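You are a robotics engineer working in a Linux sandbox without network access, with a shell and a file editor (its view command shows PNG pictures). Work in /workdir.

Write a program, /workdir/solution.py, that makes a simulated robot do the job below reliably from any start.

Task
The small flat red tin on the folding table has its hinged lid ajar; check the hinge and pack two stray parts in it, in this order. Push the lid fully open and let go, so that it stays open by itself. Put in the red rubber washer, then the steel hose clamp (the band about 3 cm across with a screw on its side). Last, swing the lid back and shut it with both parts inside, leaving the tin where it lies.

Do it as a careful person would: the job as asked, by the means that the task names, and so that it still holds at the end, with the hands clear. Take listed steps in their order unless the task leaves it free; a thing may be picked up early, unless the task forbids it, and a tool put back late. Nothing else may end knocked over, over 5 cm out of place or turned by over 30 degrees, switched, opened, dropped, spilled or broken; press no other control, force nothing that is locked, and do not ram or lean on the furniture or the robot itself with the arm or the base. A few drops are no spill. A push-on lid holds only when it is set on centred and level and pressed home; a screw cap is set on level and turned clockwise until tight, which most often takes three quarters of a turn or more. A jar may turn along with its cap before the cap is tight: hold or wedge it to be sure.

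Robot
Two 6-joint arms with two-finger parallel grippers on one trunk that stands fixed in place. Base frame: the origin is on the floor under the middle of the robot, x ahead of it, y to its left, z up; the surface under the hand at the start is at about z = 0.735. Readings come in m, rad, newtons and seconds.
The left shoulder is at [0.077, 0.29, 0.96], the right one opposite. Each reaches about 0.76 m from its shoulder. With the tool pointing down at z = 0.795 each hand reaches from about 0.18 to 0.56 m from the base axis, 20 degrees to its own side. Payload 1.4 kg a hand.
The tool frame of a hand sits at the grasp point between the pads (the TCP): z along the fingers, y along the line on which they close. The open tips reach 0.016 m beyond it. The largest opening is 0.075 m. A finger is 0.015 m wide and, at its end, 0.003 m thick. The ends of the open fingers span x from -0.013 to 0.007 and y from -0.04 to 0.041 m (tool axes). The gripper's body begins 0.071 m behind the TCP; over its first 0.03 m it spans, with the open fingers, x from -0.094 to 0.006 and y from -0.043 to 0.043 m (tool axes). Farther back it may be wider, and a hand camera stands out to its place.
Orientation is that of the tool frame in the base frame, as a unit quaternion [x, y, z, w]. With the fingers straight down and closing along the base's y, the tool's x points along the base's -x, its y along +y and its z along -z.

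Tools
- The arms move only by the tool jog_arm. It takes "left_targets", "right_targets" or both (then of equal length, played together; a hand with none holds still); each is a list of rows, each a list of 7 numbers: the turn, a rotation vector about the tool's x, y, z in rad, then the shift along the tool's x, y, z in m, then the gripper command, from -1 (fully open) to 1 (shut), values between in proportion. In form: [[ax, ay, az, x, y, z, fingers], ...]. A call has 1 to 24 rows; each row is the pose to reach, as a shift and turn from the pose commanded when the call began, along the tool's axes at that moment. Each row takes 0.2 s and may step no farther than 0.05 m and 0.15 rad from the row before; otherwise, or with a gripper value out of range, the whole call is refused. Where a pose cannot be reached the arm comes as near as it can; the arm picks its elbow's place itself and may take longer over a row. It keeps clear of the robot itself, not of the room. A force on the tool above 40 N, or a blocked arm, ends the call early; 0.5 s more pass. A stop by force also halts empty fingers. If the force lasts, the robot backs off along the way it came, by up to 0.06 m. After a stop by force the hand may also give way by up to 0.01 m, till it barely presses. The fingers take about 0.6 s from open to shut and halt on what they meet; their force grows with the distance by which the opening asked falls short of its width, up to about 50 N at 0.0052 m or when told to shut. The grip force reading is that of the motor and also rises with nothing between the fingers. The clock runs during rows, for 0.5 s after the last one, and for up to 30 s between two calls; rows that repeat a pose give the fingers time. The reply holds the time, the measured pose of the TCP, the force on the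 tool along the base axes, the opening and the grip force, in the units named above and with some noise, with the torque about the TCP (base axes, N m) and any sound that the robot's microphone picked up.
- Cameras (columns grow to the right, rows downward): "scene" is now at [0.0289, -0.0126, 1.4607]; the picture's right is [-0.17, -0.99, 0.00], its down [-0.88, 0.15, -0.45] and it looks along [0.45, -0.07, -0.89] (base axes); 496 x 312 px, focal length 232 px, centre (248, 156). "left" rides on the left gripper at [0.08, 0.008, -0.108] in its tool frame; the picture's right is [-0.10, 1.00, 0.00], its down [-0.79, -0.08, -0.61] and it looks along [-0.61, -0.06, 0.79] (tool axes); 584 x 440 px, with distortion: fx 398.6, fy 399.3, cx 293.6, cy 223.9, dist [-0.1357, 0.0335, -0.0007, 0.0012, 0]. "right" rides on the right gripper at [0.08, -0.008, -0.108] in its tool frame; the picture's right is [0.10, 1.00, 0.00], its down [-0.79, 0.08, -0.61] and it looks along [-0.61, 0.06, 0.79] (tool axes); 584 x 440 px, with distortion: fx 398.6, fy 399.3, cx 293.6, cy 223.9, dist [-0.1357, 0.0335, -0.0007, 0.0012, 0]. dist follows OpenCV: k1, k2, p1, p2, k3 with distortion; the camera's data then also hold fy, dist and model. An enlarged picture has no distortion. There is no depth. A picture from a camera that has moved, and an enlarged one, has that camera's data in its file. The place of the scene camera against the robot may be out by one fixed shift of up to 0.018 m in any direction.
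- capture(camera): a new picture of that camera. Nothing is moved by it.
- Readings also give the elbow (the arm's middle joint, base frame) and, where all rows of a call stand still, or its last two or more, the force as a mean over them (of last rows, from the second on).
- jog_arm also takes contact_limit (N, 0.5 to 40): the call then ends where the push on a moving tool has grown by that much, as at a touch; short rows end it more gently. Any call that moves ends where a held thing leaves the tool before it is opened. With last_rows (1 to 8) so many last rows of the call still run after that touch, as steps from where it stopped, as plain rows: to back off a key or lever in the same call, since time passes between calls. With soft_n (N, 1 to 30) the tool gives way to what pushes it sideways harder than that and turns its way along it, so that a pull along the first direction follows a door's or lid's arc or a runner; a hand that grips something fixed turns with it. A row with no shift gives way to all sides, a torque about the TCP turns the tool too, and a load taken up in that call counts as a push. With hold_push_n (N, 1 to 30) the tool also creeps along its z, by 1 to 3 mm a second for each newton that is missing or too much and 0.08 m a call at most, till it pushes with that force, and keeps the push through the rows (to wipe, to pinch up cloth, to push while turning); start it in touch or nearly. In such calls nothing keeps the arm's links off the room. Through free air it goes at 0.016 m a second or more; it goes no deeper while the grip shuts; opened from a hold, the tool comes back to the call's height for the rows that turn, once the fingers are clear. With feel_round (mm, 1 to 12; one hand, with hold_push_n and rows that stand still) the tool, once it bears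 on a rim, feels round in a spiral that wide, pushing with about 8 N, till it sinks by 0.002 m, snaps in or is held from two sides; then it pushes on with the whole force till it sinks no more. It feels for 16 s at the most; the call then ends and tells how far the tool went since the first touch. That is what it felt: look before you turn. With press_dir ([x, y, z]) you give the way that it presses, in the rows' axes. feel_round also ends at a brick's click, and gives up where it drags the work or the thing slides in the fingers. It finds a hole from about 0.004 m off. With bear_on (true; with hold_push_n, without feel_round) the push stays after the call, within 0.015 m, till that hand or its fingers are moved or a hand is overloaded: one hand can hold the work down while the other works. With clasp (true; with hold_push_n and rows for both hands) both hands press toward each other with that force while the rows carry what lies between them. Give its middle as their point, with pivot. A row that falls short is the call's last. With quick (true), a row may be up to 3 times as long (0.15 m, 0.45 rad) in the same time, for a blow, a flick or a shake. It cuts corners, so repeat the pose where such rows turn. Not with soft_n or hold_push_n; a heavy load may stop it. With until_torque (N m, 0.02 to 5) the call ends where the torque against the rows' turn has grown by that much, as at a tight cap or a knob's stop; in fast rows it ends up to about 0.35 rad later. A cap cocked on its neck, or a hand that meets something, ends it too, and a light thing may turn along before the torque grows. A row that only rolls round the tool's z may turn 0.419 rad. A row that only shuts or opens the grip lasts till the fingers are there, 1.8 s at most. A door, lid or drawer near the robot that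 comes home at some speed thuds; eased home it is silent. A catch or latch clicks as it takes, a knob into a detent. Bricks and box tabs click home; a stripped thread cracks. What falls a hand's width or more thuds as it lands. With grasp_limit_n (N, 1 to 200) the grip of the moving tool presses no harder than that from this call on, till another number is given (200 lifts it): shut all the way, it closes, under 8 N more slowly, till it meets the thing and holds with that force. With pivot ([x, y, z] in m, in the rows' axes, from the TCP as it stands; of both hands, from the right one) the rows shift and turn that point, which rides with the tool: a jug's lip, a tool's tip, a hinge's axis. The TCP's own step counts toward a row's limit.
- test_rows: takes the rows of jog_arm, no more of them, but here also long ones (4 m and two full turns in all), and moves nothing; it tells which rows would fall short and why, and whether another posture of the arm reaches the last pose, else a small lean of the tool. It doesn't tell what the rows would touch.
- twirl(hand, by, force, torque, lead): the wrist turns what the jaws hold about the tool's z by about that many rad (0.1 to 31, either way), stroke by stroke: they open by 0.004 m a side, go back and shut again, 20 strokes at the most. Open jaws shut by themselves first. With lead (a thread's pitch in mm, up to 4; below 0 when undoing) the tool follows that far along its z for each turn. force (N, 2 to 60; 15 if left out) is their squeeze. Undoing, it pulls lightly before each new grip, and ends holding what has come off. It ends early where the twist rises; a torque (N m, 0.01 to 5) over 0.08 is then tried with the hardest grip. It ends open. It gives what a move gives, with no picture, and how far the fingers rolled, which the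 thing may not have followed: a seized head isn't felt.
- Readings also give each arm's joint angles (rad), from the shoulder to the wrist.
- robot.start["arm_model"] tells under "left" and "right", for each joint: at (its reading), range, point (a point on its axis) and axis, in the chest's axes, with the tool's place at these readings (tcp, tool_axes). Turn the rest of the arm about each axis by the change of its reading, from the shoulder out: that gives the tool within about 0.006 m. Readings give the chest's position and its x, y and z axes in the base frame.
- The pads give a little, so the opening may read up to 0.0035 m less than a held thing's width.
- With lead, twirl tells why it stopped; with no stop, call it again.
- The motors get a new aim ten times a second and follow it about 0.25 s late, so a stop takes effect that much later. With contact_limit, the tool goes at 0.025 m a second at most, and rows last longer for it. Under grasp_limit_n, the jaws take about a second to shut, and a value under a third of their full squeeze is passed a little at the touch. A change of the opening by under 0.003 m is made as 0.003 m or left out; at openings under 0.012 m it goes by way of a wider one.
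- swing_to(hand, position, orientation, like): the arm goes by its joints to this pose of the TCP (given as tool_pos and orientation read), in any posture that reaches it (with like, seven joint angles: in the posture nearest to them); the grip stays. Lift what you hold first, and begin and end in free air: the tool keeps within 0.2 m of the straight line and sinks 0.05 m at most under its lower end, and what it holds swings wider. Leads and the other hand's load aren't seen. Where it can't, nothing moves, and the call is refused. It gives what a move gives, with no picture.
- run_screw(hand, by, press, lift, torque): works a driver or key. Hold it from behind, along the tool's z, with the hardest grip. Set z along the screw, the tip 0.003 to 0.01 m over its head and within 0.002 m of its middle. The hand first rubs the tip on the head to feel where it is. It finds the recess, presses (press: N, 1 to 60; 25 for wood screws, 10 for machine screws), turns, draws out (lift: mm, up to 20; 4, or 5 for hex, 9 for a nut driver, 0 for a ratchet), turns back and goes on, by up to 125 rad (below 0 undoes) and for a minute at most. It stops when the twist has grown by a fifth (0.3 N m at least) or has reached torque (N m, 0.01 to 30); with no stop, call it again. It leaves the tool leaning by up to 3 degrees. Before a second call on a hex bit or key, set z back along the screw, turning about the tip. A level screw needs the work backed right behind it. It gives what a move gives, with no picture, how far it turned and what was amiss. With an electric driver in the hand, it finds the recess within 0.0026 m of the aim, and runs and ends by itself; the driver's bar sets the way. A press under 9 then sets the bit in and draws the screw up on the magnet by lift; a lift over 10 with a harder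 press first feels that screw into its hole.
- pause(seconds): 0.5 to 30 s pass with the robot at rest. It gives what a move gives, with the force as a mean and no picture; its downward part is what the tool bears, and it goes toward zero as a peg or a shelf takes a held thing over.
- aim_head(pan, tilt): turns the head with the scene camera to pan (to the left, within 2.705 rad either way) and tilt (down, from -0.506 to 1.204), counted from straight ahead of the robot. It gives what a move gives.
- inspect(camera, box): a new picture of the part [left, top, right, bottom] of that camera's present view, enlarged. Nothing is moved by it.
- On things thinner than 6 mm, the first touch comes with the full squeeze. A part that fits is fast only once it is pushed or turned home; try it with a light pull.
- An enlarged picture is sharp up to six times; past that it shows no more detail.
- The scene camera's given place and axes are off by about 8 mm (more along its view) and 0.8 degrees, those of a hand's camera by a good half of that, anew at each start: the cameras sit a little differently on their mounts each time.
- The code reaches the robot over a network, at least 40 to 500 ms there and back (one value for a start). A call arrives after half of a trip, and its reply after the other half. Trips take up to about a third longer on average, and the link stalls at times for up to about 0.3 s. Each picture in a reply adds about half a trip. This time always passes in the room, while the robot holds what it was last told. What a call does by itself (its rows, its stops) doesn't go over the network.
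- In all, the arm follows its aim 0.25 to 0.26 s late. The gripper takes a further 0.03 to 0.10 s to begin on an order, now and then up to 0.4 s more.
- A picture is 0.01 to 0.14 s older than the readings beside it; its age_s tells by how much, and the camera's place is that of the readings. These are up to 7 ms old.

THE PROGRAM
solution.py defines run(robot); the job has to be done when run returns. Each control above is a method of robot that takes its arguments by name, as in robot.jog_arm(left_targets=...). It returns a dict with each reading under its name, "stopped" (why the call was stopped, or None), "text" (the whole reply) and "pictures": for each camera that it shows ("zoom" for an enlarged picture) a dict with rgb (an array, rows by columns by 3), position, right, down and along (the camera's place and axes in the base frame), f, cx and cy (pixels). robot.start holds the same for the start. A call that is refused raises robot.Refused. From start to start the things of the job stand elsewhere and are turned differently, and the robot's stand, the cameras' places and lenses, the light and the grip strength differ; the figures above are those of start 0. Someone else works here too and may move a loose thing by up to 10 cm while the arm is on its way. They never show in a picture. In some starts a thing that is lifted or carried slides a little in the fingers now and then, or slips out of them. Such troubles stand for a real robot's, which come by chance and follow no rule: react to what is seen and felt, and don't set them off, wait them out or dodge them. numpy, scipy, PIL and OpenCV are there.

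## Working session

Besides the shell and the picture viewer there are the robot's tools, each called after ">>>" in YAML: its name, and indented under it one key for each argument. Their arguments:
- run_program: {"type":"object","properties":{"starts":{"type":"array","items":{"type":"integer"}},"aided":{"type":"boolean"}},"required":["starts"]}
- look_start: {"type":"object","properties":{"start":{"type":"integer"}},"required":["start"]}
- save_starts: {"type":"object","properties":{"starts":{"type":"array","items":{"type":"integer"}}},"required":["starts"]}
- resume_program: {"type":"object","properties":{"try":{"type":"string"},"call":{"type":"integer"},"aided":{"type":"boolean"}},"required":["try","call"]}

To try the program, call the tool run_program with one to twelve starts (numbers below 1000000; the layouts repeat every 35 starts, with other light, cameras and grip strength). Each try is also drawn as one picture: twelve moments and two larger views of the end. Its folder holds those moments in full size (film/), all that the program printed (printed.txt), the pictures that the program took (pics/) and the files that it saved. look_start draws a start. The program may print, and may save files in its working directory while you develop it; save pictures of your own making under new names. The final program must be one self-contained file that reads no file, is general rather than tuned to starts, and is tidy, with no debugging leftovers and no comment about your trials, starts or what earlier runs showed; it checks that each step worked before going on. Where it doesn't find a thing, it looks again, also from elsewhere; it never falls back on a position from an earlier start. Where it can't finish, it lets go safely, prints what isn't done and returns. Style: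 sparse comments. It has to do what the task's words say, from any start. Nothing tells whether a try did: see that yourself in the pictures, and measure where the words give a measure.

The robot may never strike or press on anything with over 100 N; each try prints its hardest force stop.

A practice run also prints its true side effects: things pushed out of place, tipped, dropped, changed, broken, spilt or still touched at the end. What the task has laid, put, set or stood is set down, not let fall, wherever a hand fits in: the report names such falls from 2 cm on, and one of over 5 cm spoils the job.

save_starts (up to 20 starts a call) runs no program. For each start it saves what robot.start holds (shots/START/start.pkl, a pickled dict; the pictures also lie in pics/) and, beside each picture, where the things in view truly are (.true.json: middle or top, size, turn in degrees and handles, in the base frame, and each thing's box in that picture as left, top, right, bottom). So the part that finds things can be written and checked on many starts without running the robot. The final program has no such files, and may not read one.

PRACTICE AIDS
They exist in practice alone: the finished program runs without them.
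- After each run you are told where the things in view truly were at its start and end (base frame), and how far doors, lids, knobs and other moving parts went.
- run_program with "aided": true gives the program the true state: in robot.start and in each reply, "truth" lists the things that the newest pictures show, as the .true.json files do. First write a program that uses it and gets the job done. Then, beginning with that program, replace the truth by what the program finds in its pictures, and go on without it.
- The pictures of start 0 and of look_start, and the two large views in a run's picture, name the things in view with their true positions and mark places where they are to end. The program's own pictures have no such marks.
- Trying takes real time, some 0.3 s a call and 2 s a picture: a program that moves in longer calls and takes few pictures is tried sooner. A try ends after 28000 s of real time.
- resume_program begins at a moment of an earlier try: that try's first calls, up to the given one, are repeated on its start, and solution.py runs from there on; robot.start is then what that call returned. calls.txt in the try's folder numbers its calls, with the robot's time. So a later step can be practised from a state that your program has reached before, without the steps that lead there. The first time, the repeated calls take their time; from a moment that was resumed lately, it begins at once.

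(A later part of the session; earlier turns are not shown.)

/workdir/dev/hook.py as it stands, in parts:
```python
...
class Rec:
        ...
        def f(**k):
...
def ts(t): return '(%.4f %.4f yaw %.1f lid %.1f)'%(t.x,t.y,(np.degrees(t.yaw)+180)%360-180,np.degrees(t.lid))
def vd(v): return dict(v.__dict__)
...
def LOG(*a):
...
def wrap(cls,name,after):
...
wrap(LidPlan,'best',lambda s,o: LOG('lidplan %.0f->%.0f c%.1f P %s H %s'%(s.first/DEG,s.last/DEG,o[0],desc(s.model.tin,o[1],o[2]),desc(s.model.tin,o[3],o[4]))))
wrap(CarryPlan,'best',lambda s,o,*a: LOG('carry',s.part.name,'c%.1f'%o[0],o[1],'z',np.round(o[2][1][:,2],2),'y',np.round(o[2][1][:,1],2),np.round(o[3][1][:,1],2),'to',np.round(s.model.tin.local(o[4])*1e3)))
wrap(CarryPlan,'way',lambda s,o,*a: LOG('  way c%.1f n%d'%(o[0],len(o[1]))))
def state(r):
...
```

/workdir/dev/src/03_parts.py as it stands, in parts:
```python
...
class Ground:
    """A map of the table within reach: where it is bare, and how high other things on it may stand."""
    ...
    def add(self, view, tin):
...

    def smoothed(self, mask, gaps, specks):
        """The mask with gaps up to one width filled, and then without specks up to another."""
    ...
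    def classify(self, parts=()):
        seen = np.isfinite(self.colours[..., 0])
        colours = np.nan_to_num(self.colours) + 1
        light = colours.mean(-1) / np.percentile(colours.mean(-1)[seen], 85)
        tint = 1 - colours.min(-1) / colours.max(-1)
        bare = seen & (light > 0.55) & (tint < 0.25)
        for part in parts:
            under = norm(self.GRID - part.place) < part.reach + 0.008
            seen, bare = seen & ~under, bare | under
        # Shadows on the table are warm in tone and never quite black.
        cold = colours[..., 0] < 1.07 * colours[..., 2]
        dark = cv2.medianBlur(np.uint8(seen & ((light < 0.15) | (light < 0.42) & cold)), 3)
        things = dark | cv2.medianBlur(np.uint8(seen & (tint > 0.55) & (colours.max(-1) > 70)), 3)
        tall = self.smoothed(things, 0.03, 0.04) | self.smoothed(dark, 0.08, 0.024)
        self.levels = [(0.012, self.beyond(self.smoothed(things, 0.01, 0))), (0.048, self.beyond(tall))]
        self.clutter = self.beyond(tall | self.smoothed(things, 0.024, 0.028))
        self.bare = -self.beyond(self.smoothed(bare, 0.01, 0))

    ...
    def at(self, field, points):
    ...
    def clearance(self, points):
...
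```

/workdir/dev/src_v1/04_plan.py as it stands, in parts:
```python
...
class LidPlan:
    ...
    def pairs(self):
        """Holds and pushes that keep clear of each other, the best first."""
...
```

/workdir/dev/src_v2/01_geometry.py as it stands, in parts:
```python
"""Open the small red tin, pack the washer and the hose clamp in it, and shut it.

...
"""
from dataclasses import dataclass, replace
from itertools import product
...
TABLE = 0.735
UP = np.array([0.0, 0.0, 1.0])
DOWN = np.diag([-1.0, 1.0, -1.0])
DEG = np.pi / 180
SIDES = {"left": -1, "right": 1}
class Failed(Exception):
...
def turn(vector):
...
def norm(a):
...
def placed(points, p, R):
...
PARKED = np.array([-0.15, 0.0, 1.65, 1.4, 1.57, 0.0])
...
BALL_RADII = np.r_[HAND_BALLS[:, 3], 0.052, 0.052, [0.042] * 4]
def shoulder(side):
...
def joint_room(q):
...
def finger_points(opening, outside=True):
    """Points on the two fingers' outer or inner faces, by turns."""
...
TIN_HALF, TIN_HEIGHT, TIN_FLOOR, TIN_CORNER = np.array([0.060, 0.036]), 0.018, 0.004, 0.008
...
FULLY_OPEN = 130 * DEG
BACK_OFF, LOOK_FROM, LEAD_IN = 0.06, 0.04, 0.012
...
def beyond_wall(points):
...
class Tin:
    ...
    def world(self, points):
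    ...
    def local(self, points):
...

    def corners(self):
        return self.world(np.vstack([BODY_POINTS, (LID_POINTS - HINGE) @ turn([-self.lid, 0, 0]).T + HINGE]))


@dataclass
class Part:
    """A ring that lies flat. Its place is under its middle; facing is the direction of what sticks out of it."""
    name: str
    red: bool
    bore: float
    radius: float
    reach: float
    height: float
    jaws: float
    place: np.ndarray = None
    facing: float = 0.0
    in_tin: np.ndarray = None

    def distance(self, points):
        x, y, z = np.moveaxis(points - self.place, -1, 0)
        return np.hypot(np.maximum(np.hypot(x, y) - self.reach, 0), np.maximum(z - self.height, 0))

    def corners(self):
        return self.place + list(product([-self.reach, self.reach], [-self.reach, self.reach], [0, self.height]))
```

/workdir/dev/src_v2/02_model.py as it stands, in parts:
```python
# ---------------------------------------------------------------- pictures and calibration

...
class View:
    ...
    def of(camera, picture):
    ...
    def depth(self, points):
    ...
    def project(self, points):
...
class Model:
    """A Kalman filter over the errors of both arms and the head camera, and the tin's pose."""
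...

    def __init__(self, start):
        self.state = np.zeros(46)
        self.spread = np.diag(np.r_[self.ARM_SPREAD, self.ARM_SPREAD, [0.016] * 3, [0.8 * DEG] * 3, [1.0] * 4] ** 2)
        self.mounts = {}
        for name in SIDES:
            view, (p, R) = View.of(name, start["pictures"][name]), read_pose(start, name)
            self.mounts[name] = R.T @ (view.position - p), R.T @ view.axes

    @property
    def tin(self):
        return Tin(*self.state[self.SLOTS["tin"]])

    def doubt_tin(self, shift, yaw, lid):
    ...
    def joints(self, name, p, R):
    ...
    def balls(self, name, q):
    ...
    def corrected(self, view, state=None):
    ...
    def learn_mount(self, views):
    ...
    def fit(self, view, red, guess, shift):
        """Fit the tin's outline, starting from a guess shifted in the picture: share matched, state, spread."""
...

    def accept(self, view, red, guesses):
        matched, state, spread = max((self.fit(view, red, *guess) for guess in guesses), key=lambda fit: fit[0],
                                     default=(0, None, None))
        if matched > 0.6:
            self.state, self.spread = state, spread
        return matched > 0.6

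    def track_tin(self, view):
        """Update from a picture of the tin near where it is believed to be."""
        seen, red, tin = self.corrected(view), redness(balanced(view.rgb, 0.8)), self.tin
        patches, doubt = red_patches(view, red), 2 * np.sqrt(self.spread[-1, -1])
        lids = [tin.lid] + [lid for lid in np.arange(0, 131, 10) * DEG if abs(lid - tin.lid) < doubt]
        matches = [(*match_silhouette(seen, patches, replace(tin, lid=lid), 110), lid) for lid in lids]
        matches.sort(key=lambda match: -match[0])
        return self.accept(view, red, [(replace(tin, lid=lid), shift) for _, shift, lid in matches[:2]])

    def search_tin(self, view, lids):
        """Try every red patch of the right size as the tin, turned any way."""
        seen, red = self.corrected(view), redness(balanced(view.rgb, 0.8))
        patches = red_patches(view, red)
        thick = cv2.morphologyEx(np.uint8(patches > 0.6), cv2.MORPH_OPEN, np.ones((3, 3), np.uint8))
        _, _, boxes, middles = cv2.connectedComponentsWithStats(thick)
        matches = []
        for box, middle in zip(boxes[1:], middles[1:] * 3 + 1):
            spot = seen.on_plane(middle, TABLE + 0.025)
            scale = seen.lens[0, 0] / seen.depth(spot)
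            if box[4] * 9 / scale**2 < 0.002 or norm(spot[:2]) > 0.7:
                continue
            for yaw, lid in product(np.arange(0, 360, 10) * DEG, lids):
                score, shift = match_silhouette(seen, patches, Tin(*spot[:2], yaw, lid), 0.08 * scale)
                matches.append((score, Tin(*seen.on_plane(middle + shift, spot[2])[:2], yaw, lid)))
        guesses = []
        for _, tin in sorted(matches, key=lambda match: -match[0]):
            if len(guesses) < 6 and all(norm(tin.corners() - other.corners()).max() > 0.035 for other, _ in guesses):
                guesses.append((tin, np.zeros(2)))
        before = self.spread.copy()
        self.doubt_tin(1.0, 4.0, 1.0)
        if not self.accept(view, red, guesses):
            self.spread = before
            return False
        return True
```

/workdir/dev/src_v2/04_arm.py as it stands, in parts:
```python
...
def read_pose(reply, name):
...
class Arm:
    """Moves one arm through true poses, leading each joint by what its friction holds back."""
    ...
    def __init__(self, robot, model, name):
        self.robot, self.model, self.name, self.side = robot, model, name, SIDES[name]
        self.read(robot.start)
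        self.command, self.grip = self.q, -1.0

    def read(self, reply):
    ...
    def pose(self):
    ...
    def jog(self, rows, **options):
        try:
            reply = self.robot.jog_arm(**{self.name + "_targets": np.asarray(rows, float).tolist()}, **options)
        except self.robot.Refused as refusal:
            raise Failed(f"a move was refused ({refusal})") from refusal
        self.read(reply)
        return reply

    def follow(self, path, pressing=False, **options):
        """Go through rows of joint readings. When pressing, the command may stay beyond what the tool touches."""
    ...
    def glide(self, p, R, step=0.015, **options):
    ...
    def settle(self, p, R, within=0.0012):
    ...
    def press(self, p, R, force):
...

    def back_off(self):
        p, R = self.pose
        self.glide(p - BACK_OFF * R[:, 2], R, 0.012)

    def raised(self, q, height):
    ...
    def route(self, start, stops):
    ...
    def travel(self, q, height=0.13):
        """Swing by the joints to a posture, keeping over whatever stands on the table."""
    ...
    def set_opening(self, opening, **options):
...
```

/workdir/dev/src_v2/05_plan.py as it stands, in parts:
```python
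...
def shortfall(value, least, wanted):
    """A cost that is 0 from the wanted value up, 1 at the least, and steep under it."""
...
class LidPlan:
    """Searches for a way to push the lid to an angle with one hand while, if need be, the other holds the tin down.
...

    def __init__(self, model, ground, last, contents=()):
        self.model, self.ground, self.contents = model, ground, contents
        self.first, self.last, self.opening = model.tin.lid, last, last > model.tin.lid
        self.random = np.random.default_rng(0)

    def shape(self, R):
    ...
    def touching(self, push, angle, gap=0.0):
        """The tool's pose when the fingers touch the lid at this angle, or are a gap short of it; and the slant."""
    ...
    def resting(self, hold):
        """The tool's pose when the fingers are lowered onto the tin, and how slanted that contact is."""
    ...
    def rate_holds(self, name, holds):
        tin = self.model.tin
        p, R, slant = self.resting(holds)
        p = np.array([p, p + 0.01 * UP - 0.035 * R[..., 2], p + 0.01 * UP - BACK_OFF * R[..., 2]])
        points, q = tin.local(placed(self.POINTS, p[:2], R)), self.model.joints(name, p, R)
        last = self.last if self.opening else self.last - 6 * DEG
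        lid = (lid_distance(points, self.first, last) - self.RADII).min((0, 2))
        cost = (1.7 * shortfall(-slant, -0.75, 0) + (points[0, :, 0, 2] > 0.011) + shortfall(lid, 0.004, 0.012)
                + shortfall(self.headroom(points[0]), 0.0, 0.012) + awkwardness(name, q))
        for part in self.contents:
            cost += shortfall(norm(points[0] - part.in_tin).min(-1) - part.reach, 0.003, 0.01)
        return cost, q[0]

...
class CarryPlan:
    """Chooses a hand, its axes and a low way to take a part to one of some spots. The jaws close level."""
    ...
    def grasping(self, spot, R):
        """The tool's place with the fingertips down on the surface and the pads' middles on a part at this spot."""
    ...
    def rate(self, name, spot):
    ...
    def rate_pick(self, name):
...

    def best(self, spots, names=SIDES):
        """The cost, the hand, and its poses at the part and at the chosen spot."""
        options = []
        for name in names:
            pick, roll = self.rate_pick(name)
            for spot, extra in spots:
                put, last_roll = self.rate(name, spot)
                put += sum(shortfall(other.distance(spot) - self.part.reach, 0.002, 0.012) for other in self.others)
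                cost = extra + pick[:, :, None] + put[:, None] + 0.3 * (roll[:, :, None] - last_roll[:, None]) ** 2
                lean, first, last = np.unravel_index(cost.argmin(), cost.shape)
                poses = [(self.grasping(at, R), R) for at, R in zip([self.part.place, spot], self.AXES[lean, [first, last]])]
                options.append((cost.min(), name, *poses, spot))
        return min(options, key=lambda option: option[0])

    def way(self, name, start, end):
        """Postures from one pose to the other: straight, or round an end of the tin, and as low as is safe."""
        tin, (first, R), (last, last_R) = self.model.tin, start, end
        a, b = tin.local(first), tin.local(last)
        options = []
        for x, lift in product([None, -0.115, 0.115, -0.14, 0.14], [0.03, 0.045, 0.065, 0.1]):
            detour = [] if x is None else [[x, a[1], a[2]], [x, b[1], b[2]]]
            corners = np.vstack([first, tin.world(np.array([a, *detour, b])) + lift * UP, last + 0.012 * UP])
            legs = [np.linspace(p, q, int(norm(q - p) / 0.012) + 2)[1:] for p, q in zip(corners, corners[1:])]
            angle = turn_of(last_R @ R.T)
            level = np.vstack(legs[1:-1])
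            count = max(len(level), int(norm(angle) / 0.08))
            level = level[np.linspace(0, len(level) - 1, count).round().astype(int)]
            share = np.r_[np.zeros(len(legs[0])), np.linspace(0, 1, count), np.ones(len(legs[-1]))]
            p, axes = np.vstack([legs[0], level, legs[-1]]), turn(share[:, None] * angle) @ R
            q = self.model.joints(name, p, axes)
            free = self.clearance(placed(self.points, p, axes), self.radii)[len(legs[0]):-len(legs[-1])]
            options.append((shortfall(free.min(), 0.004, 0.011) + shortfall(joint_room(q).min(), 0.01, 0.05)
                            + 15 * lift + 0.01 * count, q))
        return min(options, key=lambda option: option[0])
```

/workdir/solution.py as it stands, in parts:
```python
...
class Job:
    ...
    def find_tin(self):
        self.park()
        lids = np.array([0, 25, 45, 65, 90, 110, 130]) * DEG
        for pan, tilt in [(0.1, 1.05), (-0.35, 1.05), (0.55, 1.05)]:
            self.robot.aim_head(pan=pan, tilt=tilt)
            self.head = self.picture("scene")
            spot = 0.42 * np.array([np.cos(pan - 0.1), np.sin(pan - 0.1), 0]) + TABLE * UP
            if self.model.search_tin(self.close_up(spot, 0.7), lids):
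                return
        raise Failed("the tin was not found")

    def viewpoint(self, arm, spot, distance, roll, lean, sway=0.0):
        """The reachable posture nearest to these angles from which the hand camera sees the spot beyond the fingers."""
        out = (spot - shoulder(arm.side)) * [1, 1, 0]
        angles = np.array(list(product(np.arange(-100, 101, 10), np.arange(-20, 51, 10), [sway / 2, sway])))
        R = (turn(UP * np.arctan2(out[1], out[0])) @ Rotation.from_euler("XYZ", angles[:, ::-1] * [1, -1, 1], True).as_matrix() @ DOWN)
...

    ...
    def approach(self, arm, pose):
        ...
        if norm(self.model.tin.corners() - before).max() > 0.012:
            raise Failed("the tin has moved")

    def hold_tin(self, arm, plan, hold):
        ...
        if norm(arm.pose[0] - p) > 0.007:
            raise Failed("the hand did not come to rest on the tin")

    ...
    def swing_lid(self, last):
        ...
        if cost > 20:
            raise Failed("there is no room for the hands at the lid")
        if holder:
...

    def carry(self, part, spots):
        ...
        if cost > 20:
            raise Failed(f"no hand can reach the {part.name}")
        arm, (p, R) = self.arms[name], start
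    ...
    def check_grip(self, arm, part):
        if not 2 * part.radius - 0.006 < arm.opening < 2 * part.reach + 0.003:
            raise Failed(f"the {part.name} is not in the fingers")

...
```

View /workdir/dev/v.png

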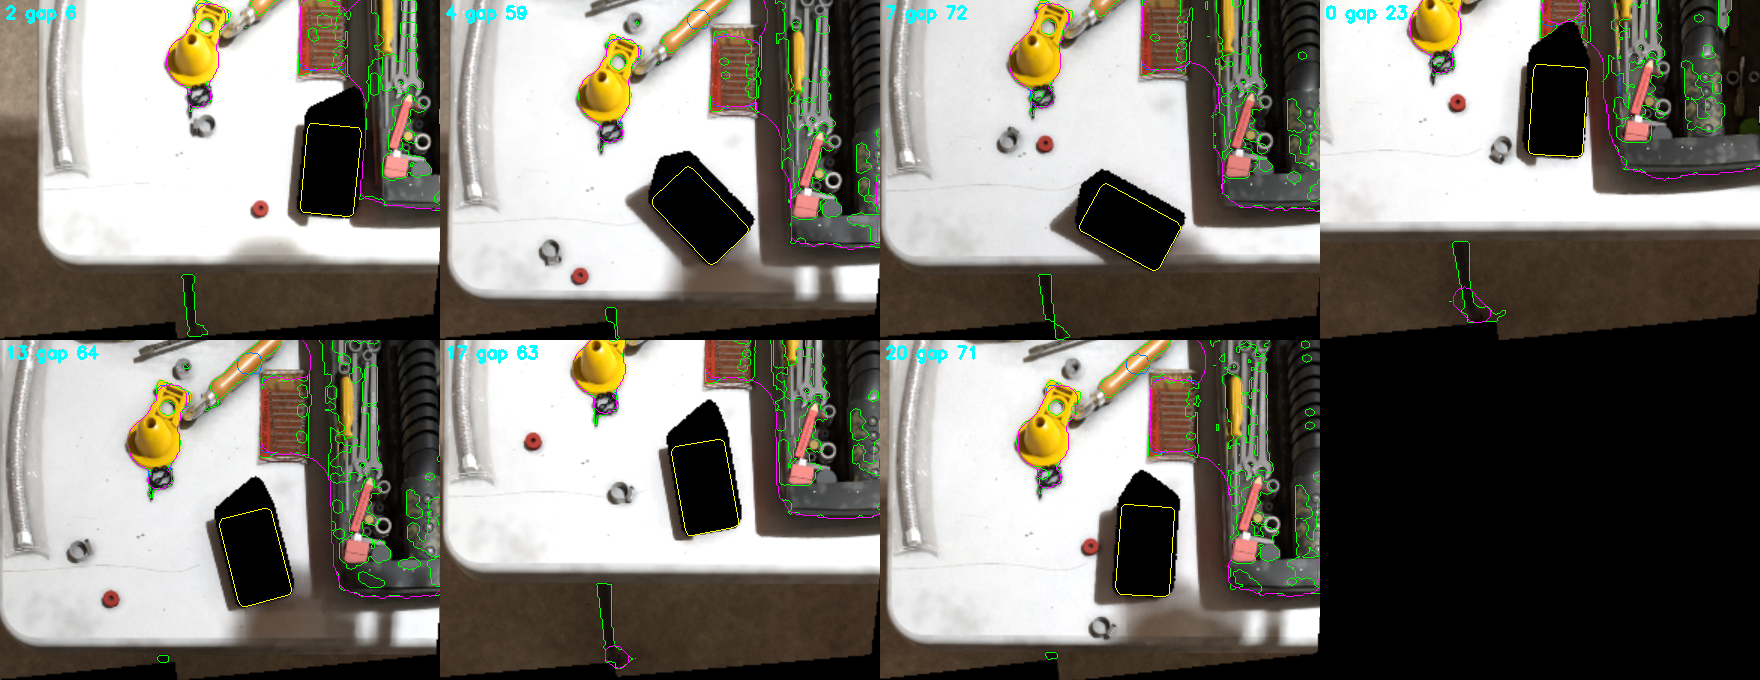

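```bash
cd /workdir/dev && python - <<'E'
p='src/03_parts.py'; s=open(p).read()
s=s.replace("self.smoothed(dark, 0.08, 0.024)","self.smoothed(dark, 0.08, 0.04)")
open(p,'w').write(s)

p='src/01_geometry.py'; s=open(p).read()
s=s.replace('''    in_tin: np.ndarray = None
''','''    packed: bool = False
''')
s=s.replace('''
    def corners(self):
        return self.place + list(product([-self.reach, self.reach], [-self.reach, self.reach], [0, self.height]))
''','')
open(p,'w').write(s)

p='src/02_model.py'; s=open(p).read()
s=s.replace('''    def __init__(self, start):
        self.state = np.zeros(46)
        self.spread = np.diag(np.r_[self.ARM_SPREAD, self.ARM_SPREAD, [0.016] * 3, [0.8 * DEG] * 3, [1.0] * 4] ** 2)
        self.mounts = {}
        for name in SIDES:
            view, (p, R) = View.of(name, start["pictures"][name]), read_pose(start, name)
            self.mounts[name] = R.T @ (view.position - p), R.T @ view.axes
''','''    def __init__(self, start):
        self.forget()
        self.mounts = {}
        for name in SIDES:
            view, (p, R) = View.of(name, start["pictures"][name]), read_pose(start, name)
            self.mounts[name] = R.T @ (view.position - p), R.T @ view.axes

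    def forget(self):
        self.state = np.zeros(46)
        self.spread = np.diag(np.r_[self.ARM_SPREAD, self.ARM_SPREAD, [0.016] * 3, [0.8 * DEG] * 3, [1.0] * 4] ** 2)
''')
a=s.index("    def accept("); b=s.index("    def track_tin(")
s=s[:a]+'''    def accept(self, view, red, guesses):
        """Take the best fit, if it is good enough, and give the share that it matched. A shut tin looks alike both ways round."""
        fits = [(*self.fit(view, red, guess, shift), np.cos(guess.yaw - self.tin.yaw)) for guess, shift in guesses]
        matched, state, spread, _ = max(fits, key=lambda fit: fit[0] + 0.02 * fit[3], default=(0.0,) * 4)
        if matched < 0.6:
            return 0.0
        self.state, self.spread = state, spread
        return matched

'''+s[b:]
s=s.replace('''        if not self.accept(view, red, guesses):
            self.spread = before
            return False
        return True
''','''        matched = self.accept(view, red, guesses)
        if not matched:
            self.spread = before
        return matched
''')
open(p,'w').write(s)

p='src/04_arm.py'; s=open(p).read()
s=s.replace("self.command, self.grip = self.q, -1.0","self.command, self.grip, self.engaged = self.q, -1.0, False")
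s=s.replace('''        try:
            reply = self.robot.jog_arm(**{self.name + "_targets": np.asarray(rows, float).tolist()}, **options)
        except self.robot.Refused as refusal:
            raise Failed(f"a move was refused ({refusal})") from refusal
''','''        reply = self.robot.jog_arm(**{self.name + "_targets": np.asarray(rows, float).tolist()}, **options)
''')
s=s.replace('''    def back_off(self):
        p, R = self.pose
        self.glide(p - BACK_OFF * R[:, 2], R, 0.012)
''','''    def line_up(self, p, R, opening):
        """Swing to where the hand can go straight in to a pose."""
        self.set_opening(opening)
        self.travel(self.joints(p - BACK_OFF * R[:, 2], R))

    def go_in(self, p, R):
        self.engaged = True
        self.glide(p, R, 0.012)
        self.settle(p, R)

    def back_off(self, lift=0.0):
        p, R = self.pose
        self.engaged = False
        if lift:
            self.glide(p + lift * UP, R, 0.005)
        self.glide(p + lift * UP - BACK_OFF * R[:, 2], R, 0.012)
''')
open(p,'w').write(s)

p='src/05_plan.py'; s=open(p).read()
s=s.replace('''    def __init__(self, model, ground, last, contents=()):
        self.model, self.ground, self.contents = model, ground, contents
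        self.first, self.last, self.opening = model.tin.lid, last, last > model.tin.lid
        self.random = np.random.default_rng(0)
''','''    def __init__(self, model, ground, contents, last, random):
        self.model, self.ground, self.contents, self.random = model, ground, contents, random
        self.first, self.last, self.opening = model.tin.lid, last, last > model.tin.lid
''')
s=s.replace("norm(points[0] - part.in_tin)","norm(points[0] - tin.local(part.place))")
a=s.index("    def best(self, spots"); b=s.index("    def way(")
s=s[:a]+'''    def best(self, spots, jitter):
        """The cost, the hand, its axes at the part, and its pose at the chosen one of these (spot, cost) pairs."""
        options = []
        for name in SIDES:
            pick, roll = self.rate_pick(name)
            for spot, extra in spots:
                put, last_roll = self.rate(name, spot)
                put += sum(shortfall(other.distance(spot) - self.part.reach, 0.002, 0.012) for other in self.others)
                cost = extra + (pick + jitter)[:, :, None] + put[:, None] + 0.3 * (roll[:, :, None] - last_roll[:, None]) ** 2
                lean, first, last = np.unravel_index(cost.argmin(), cost.shape)
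                R, last_R = self.AXES[lean, [first, last]]
                options.append((cost.min(), name, R, (self.grasping(spot, last_R), last_R), spot))
        options = [(cost + self.way(name, (self.grasping(self.part.place, R), R), end)[0], name, R, end, spot)
                   for cost, name, R, end, spot in sorted(options, key=lambda option: option[0])[:5]]
        return min(options, key=lambda option: option[0])

'''+s[b:]
s=s.replace('''"""Postures from one pose to the other: straight, or round an end of the tin, and as low as is safe."""''','''"""Postures from one pose to above the other: straight, or round an end of the tin, and as low as is safe."""''')
s=s.replace('''            corners = np.vstack([first, tin.world(np.array([a, *detour, b])) + lift * UP, last + 0.012 * UP])
''','''            corners = np.vstack([first, tin.world(np.array([a, *detour, b])) + lift * UP])
''')
s=s.replace("level = np.vstack(legs[1:-1])","level = np.vstack(legs[1:])")
s=s.replace("np.r_[np.zeros(len(legs[0])), np.linspace(0, 1, count), np.ones(len(legs[-1]))]","np.r_[np.zeros(len(legs[0])), np.linspace(0, 1, count)]")
s=s.replace("np.vstack([legs[0], level, legs[-1]])","np.vstack([legs[0], level])").replace("[len(legs[0]):-len(legs[-1])]","[len(legs[0]):]")
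open(p,'w').write(s)
E
cat > src/06_job.py <<'E'
# ---------------------------------------------------------------- the job

class Job:
    OPEN_ENOUGH, HALF_SHUT, SHUT_ENOUGH = 126 * DEG, 55 * DEG, 2.5 * DEG
    NEAR_TILES = list(product([0.33, 0.52], [-0.1, 0.17]))
    FAR_TILES = [(0.33, 0.4), (0.52, 0.4), (0.7, 0.25), (0.7, -0.05), (0.42, -0.35)]

    def __init__(self, robot):
        self.robot, self.model, self.ground = robot, Model(robot.start), Ground()
        self.arms = {name: Arm(robot, self.model, name) for name in SIDES}
        self.parts = [Part("washer", red=True, bore=0.0028, radius=0.0105, reach=0.0105, height=0.006, jaws=0.039),
                      Part("hose clamp", red=False, bore=0.011, radius=0.012, reach=0.019, height=0.009, jaws=0.047)]
        self.head, self.random, self.failures = None, np.random.default_rng(0), 0
        self.calibrated = self.opened = self.shut = False

    # ------------------------------------------------------------ looking

    def picture(self, camera, box=None):
        """A picture, with the places marked that the arms hide in it."""
        if box is None:
            view = View.of(camera, self.robot.capture(camera=camera)["pictures"][camera])
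        else:
            view = View.of(camera, self.robot.inspect(camera=camera, box=box)["pictures"]["zoom"])
        seen, hidden = self.model.corrected(view), np.zeros(view.rgb.shape[:2], np.uint8)
        for arm in self.arms.values():
            faces = np.vstack([finger_points(arm.opening), finger_points(arm.opening, outside=False)])
            fingers = seen.project(placed(faces, *arm.pose))
            for finger in (fingers[0::2], fingers[1::2]) if seen.depth(arm.pose[0]) > 0.05 else ():
                cv2.fillConvexPoly(hidden, cv2.convexHull(np.int32(finger)), 1)
            for ball, radius in zip(self.model.balls(arm.name, arm.q)[5:], BALL_RADII[5:]):
                if arm.name != camera and seen.depth(ball) > radius:
                    size = seen.lens[0, 0] * radius / seen.depth(ball)
                    cv2.circle(hidden, tuple(map(int, seen.project(ball))), int(size), 1, -1)
        view.hidden = cv2.dilate(hidden, np.ones((15, 15), np.uint8)) > 0
        return view

    def close_up(self, view, spot, width):
        """A new, enlarged picture of the part of a view that is about that wide at a spot."""
        seen = self.model.corrected(view)
        size = np.array(seen.rgb.shape[1::-1])
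        half = size * np.clip(seen.lens[0, 0] * width / seen.depth(spot) / size[0], 0.1, 1) / 2
        middle = np.clip(seen.project(spot), half, size - half)
        return self.picture(view.camera, [int(v) for v in np.r_[middle - half, middle + half]])

    def tin_close_up(self, width=0.3):
        return self.close_up(self.head, self.model.tin.origin + 0.02 * UP, width)

    def viewpoint(self, arm, spot, distance, roll, lean, sway=0.0):
        """The reachable posture nearest to these angles from which the hand camera sees the spot beyond the fingers."""
        out = (spot - shoulder(arm.side)) * [1, 1, 0]
        angles = np.array(list(product(np.arange(-100, 101, 10), np.arange(-20, 51, 10), [sway / 2, sway])))
        leans = Rotation.from_euler("XYZ", angles[:, ::-1] * [1, -1, 1], True).as_matrix()
        R = turn(UP * np.arctan2(out[1], out[0])) @ leans @ DOWN
        q = arm.joints(spot - R @ (self.model.mounts[arm.name][0] + distance * np.array([-0.37, 0, 0.93])), R)
        lowest = (self.model.balls(arm.name, q)[..., 2] - BALL_RADII).min(-1) - TABLE
        lacking = np.maximum(0.05 - joint_room(q), 0) + np.maximum(0.115 - lowest, 0)
        return q[np.argmin(norm((angles - [roll, lean, sway]) * [1, 2, 1]) + 1e4 * lacking)]

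    def park(self):
        for arm in sorted(self.arms.values(), key=lambda arm: -arm.pose[0][2]):
            arm.travel(PARKED)

    def find_tin(self):
        lids = np.array([0, 25, 45, 65, 90, 110, 130]) * DEG
        for pan in (0.1, -0.35, 0.55):
            self.robot.aim_head(pan=pan, tilt=1.05)
            self.head = self.picture("scene")
            spot = np.array([0.42 * np.cos(pan - 0.1), 0.42 * np.sin(pan - 0.1), TABLE])
            if self.model.search_tin(self.close_up(self.head, spot, 0.7), lids):
                self.model.doubt_tin(0.005, 3 * DEG, 5 * DEG)
                if self.model.track_tin(self.tin_close_up()):
                    return
        raise Failed("the tin was not found")

    def check_tin(self):
        """Measure the tin and its lid anew, with the arms out of the way."""
        self.park()
        self.model.doubt_tin(0.005, 3 * DEG, 60 * DEG)
        if self.model.track_tin(self.tin_close_up()) < 0.8:
            self.find_tin()

    def confirm_tin(self, arm):
        """Measure the tin from a hand that is about to touch it, and make sure that it still is where it was."""
        before = self.model.tin
        self.model.doubt_tin(0.003, 1 * DEG, 2 * DEG)
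        if not self.model.track_tin(self.picture(arm.name)):
            view = self.tin_close_up(0.4)
            if not self.model.track_tin(view) and not any(other.engaged for other in self.arms.values() if other is not arm):
                self.model.search_tin(view, [before.lid])
        if norm(self.model.tin.corners() - before.corners()).max() > 0.012:
            raise Failed("the tin has moved")

    def calibrate(self):
        self.model.forget()
        self.park()
        self.find_tin()
        for arm in self.arms.values():
            views, fits = [], 0
            for distance, *angles in [(0.34, 0, 10, 0), (0.29, 60, 10, 0), (0.29, -60, 10, 0), (0.29, 0, 0, 25),
                                      (0.29, 0, 30, -25), (0.3, 30, 20, 15), (0.3, -30, 20, -15)]:
                arm.travel(self.viewpoint(arm, self.model.tin.origin + 0.02 * UP, distance, *angles), 0.115)
                views.append(self.picture(arm.name))
                fits += self.model.track_tin(views[-1]) > 0
                if fits == 5:
                    break
            self.model.learn_mount(views)
            before = self.model.tin
            self.check_tin()
            if fits < 3 or norm(self.model.tin.corners() - before.corners()).max() > 0.008:
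                raise Failed(f"the {arm.name} hand's camera did not see the tin where the head sees it")
        self.calibrated = True

    def rounds_of_views(self):
        """Calibrated views of the table, each with its middle: first from the head, then from the hands, behind the tin."""
        for tiles in (self.NEAR_TILES + [self.model.tin.origin[:2]], self.FAR_TILES):
            middles = [np.r_[tile, TABLE] for tile in tiles]
            views = [self.model.corrected(self.close_up(self.head, middle, 0.37)) for middle in middles]
            for view in views:
                self.ground.add(view, self.model.tin)
            yield zip(views, middles)
        origin = self.model.tin.origin
        for arm, (ahead, roll) in product(self.arms.values(), [(0.07, 70), (0.07, -70), (-0.04, 0)]):
            middle = origin + [ahead, -0.04 * arm.side, 0]
            arm.travel(self.viewpoint(arm, middle, 0.29, roll, 0), 0.115)
            view = self.model.corrected(self.picture(arm.name))
            arm.travel(PARKED)
            yield [(view, middle)]

    def merit(self, part, score, place):
        """A sighting's score, raised where the part is expected; 0 in clutter, or where the tin would hide it."""
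        tin = self.model.tin
        inside = beyond_wall(tin.local(place)) < 0
        hidden = tin.lid < 100 * DEG if inside else self.ground.at(self.ground.clutter, place) < 0.002
        expected = part.place is not None and norm((place - part.place)[:2]) < 0.012
        return 0.0 if hidden else score - 0.15 * part.red + 0.12 * expected

    def find_parts(self):
        """Map the table and find both parts, looking from more places till they are plain to see."""
        found = [[(0.0, np.full(3, -1.0 - k), 0.0)] for k in range(len(self.parts))]
        for views in self.rounds_of_views():
            for (view, middle), (part, known) in product(views, zip(self.parts, found)):
                known += sightings(view, part, middle, 0.19)
            self.ground.classify()
            rated = [[(self.merit(part, score, place), place, facing) for score, place, facing in known]
                     for part, known in zip(self.parts, found)]
            best = max((pair for pair in product(*rated) if norm(pair[0][1] - pair[1][1]) > 0.016),
                       key=lambda pair: pair[0][0] + pair[1][0])
            if min(merit for merit, *_ in best) > 0.52:
                break
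        for part, (merit, place, facing) in zip(self.parts, best):
            if merit > 0.42:
                part.packed = beyond_wall(self.model.tin.local(place)) < 0
                part.place, part.facing = place + TIN_FLOOR * UP * part.packed, facing
            elif not part.packed:
                raise Failed(f"the {part.name} was not found")
        self.ground.classify(self.parts)

    def look_closely(self, arm, part):
        view = self.model.corrected(self.close_up(self.picture(arm.name), part.place, 0.11))
        for score, place, _ in sightings(view, part, part.place, 0.02):
            if score > 0.35 and norm(place - part.place) < 0.013:
                part.place = place
                return
        raise Failed(f"the {part.name} is not where it was")

    # ------------------------------------------------------------ the lid

    def hold_tin(self, arm, plan, hold):
        p, R, _ = plan.resting(hold)
        arm.line_up(p + 0.01 * UP, R, 0)
        self.confirm_tin(arm)
        p, R, _ = plan.resting(hold)
        arm.go_in(p + 0.01 * UP, R)
        arm.press(p, R, 3.5)
        if norm(arm.pose[0] - p) > 0.007:
            raise Failed("the hand did not come to rest on the tin")

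    def push_lid(self, arm, plan, push):
        arm.line_up(*plan.touching(push, plan.first, LEAD_IN)[:2], 0)
        self.confirm_tin(arm)
        arm.go_in(*plan.touching(push, plan.first, LEAD_IN)[:2])
        end = plan.last + 3 * DEG * plan.opening
        steps = [(plan.first, 0.008), (plan.first, 0.004)]
        steps += [(angle, 0) for angle in np.linspace(plan.first, end, int(abs(end - plan.first) / (3.5 * DEG)) + 2)]
        p, R, _ = map(np.array, zip(*[plan.touching(push, *step) for step in steps]))
        arm.follow(arm.joints(p, R), pressing=True)
        if plan.last == 0:
            arm.press(p[-1], R[-1], 4.0)
        arm.glide(*plan.touching(push, end, 0.016)[:2], 0.006)
        arm.back_off()
        arm.travel(PARKED)

    def swing_lid(self, last):
        plan = LidPlan(self.model, self.ground, [part for part in self.parts if part.packed], last, self.random)
        cost, pusher, push, holder, hold = plan.best()
        if cost > 20:
            raise Failed("there is no room for the hands at the lid")
        if holder:
            self.hold_tin(self.arms[holder], plan, hold)
        self.push_lid(self.arms[pusher], plan, push)
        if holder:
            self.arms[holder].back_off(lift=0.01)

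    # ------------------------------------------------------------ the parts

    def check_grip(self, arm, part):
        if not 2 * part.radius - 0.006 < arm.opening < 2 * part.reach + 0.003:
            raise Failed(f"the {part.name} is not in the fingers")

    def carry(self, part, spots):
        """Take a part to the best of these (spot, cost) pairs and set it down there."""
        plan = CarryPlan(self.model, self.ground, part, [other for other in self.parts if other is not part])
        jitter = min(self.failures, 3) * self.random.uniform(size=plan.YAWS.shape)
        cost, name, R, (last, last_R), spot = plan.best(spots, jitter)
        if cost > 20:
            raise Failed(f"no hand can reach the {part.name}")
        arm, tin = self.arms[name], self.model.tin
        p = plan.grasping(part.place, R)
        arm.line_up(p, R, part.jaws)
        arm.glide(p - LOOK_FROM * R[:, 2], R)
        self.look_closely(arm, part)
        self.confirm_tin(arm)
        p = plan.grasping(part.place, R)
        arm.go_in(p - 0.014 * R[:, 2], R)
        arm.press(p, R, 1.6)
        too_high = np.clip(arm.pose[0][2] - p[2], -0.002, 0.004) * UP
        way = plan.way(name, (p, R), (last, last_R))[1]
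        try:
            arm.set_opening(0, grasp_limit_n=18)
            self.check_grip(arm, part)
            part.packed = False
            arm.follow(way)
            self.check_grip(arm, part)
            self.confirm_tin(arm)
            shift = self.model.tin.world(tin.local(spot)) - spot
            arm.go_in(last + shift + 0.012 * UP, last_R)
            arm.glide(last + shift + too_high + 0.002 * UP, last_R, 0.004)
            self.check_grip(arm, part)
        except (Failed, self.robot.Refused):
            self.put_back(arm, part, way, p + too_high, R)
            raise
        arm.set_opening(arm.opening + 0.014)
        part.place, part.packed = spot + shift, beyond_wall(tin.local(spot)) < 0
        arm.back_off()

    def put_back(self, arm, part, way, p, R):
        if arm.opening > 0.006 and norm(arm.pose[0] - p) > 0.008:
            arm.follow(arm.route(arm.q, way[norm(way - arm.q).argmin()::-1]))
            arm.glide(p + 0.002 * UP, R, 0.004)
        if arm.opening > 0.006:
            arm.set_opening(max(part.jaws, arm.opening + 0.008))

    def pack(self, part):
        self.carry(part, [(self.model.tin.world(np.array([x, y, TIN_FLOOR])), 10 * abs(abs(x) - 0.024))
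                          for x, y in product([-0.034, -0.024, -0.01, 0.01, 0.024, 0.034], [-0.008, 0.002])])

    def under_lid(self, place):
        x, y, _ = np.moveaxis(self.model.tin.local(place), -1, 0)
        return (np.abs(x) < TIN_HALF[0] + 0.03) & (y > TIN_HALF[1]) & (y < TIN_HALF[1] + 0.072)

    def move_aside(self, part):
        """Take a part to a bare spot nearby that the open lid does not hang over."""
        tin = self.model.tin
        spots = tin.world(np.array(list(product(np.arange(-0.15, 0.16, 0.015), np.arange(-0.12, 0.19, 0.015), [0]))))
        free = np.min([self.ground.at(self.ground.bare, spots) + 0.005, self.ground.clearance(spots),
                       beyond_wall(tin.local(spots)) - 0.015, *(other.distance(spots) for other in self.parts if other is not part)], 0)
        cost = shortfall(free, 0.02, 0.045) + 10 * norm(spots - part.place) + 100 * self.under_lid(spots)
        self.carry(part, [(spots[i], cost[i]) for i in cost.argsort()[:8]])

    # ------------------------------------------------------------ the order of work

    def step(self):
        """See how things stand, and do what is due next."""
        if not self.calibrated:
            self.calibrate()
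        self.check_tin()
        lid = self.model.tin.lid
        self.opened |= lid > self.OPEN_ENOUGH
        if lid > 100 * DEG or not all(part.packed for part in self.parts):
            self.find_parts()
        washer, clamp = self.parts
        loose = [part for part in self.parts if not part.packed]
        covered = [part for part in loose if self.under_lid(part.place)]
        if not loose and lid < self.SHUT_ENOUGH:
            self.shut = True
        elif not loose:
            self.swing_lid(self.HALF_SHUT if lid > 70 * DEG else 0)
        elif covered and lid > 100 * DEG:
            self.swing_lid(self.HALF_SHUT)
        elif covered:
            self.move_aside(covered[0])
        elif lid < self.OPEN_ENOUGH:
            self.swing_lid(FULLY_OPEN)
        elif clamp.packed:
            self.move_aside(clamp)
        else:
            self.pack(loose[0])

    def retreat(self):
        for arm in sorted(self.arms.values(), key=lambda arm: -arm.pose[0][2]):
            with suppress(Failed, self.robot.Refused):
                if arm.engaged:
                    arm.back_off(lift=0.003)
                arm.travel(PARKED)

    def undone(self):
        steps = [("open the lid", self.opened), *((f"put in the {part.name}", part.packed) for part in self.parts),
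                 ("shut the lid", self.shut)]
        return [step for step, done in steps if not done]


def run(robot):
    job = Job(robot)
    for _ in range(24):
        try:
            job.step()
        except (Failed, robot.Refused, ValueError, cv2.error) as reason:
            print(f"Backing off: {reason}")
            job.failures += 1
            job.retreat()
        if job.shut or job.failures == 10:
            break
    job.retreat()
    print("Not done: " + ", ".join(job.undone()) if job.undone() else "Done: both parts are in the tin and its lid is shut.")
E
sed -i 's/^from dataclasses import dataclass, replace/from contextlib import suppress\nfrom dataclasses import dataclass, replace/' src/01_geometry.py
python - <<'E'
p='/workdir/dev/hook.py'; s=open(p).read()
s=s.replace("wrap(CarryPlan,'best',lambda s,o,*a: LOG('carry',s.part.name,'c%.1f'%o[0],o[1],'z',np.round(o[2][1][:,2],2),'y',np.round(o[2][1][:,1],2),np.round(o[3][1][:,1],2),'to',np.round(s.model.tin.local(o[4])*1e3)))\nwrap(CarryPlan,'way',lambda s,o,*a: LOG('  way c%.1f n%d'%(o[0],len(o[1]))))",
"wrap(CarryPlan,'best',lambda s,o,*a: LOG('carry',s.part.name,'c%.1f'%o[0],o[1],'z',np.round(o[2][:,2],2),'y',np.round(o[2][:,1],2),np.round(o[3][1][:,1],2),'to',np.round(s.model.tin.local(o[4])*1e3)))")
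s+='''
OUT=[]
def keep(J,kind,v): OUT.append((kind,vd(v),dict(J.robot.T),J.model.state.copy()))
_sight=sightings; LAST=[]
def sightings(view,part,middle,half):
    o=_sight(view,part,middle,half)
    if half<0.1: LOG('  close look',part.name,[(round(a,2),np.round((b-middle)[:2]*1e3,1).tolist()) for a,b,c in o[:2]])
    return o
_merit=Job.merit
def merit(s,part,score,place):
    m=_merit(s,part,score,place); LAST.append((part.name,round(float(m),2),round(float(score),2),tuple(np.round(s.model.tin.local(place)[:2]*1e3).astype(int).tolist()))); return m
Job.merit=merit
def _found(s,o):
    for p in s.parts:
        L=sorted({l for l in LAST if l[0]==p.name},key=lambda l:-l[1]); me=s.model.tin.local(p.place)[:2]*1e3
        LOG('  found',p.name,'packed' if p.packed else '',[l[1:] for l in L if norm(np.array(l[3])-me)<12][:1],'rival',[l[1:] for l in L if norm(np.array(l[3])-me)>=12][:2])
    LAST.clear()
wrap(Job,'find_parts',_found)
wrap(Job,'check_tin',lambda s,o: LOG('check t=%.0f call %d'%(s.robot.last['time_s'],len(s.robot.log)-1),ts(s.model.tin),'TRUE',state(s.robot)))
_step=Job.step
def step(s):
    try: _step(s)
    except Exception as e:
        LOG('FAILED',len(s.robot.log)-1,repr(e),[(f.name,f.lineno) for f in traceback.extract_tb(e.__traceback__)[1:]],state(s.robot)); raise
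Job.step=step
_run=run
def run(robot):
    r=Rec(robot); t=time.process_time()
    try: _run(r)
    finally: print('t %.0f cpu %.0f calls %d'%(r.last['time_s'],time.process_time()-t,len(r.log)))
'''
open(p,'w').write(s)
E
python build.py hook.py && python -c "import sys; sys.path.insert(0,'/workdir'); import solution" && wc -l ../solution.py
```

```text
1410 ../solution.py
```

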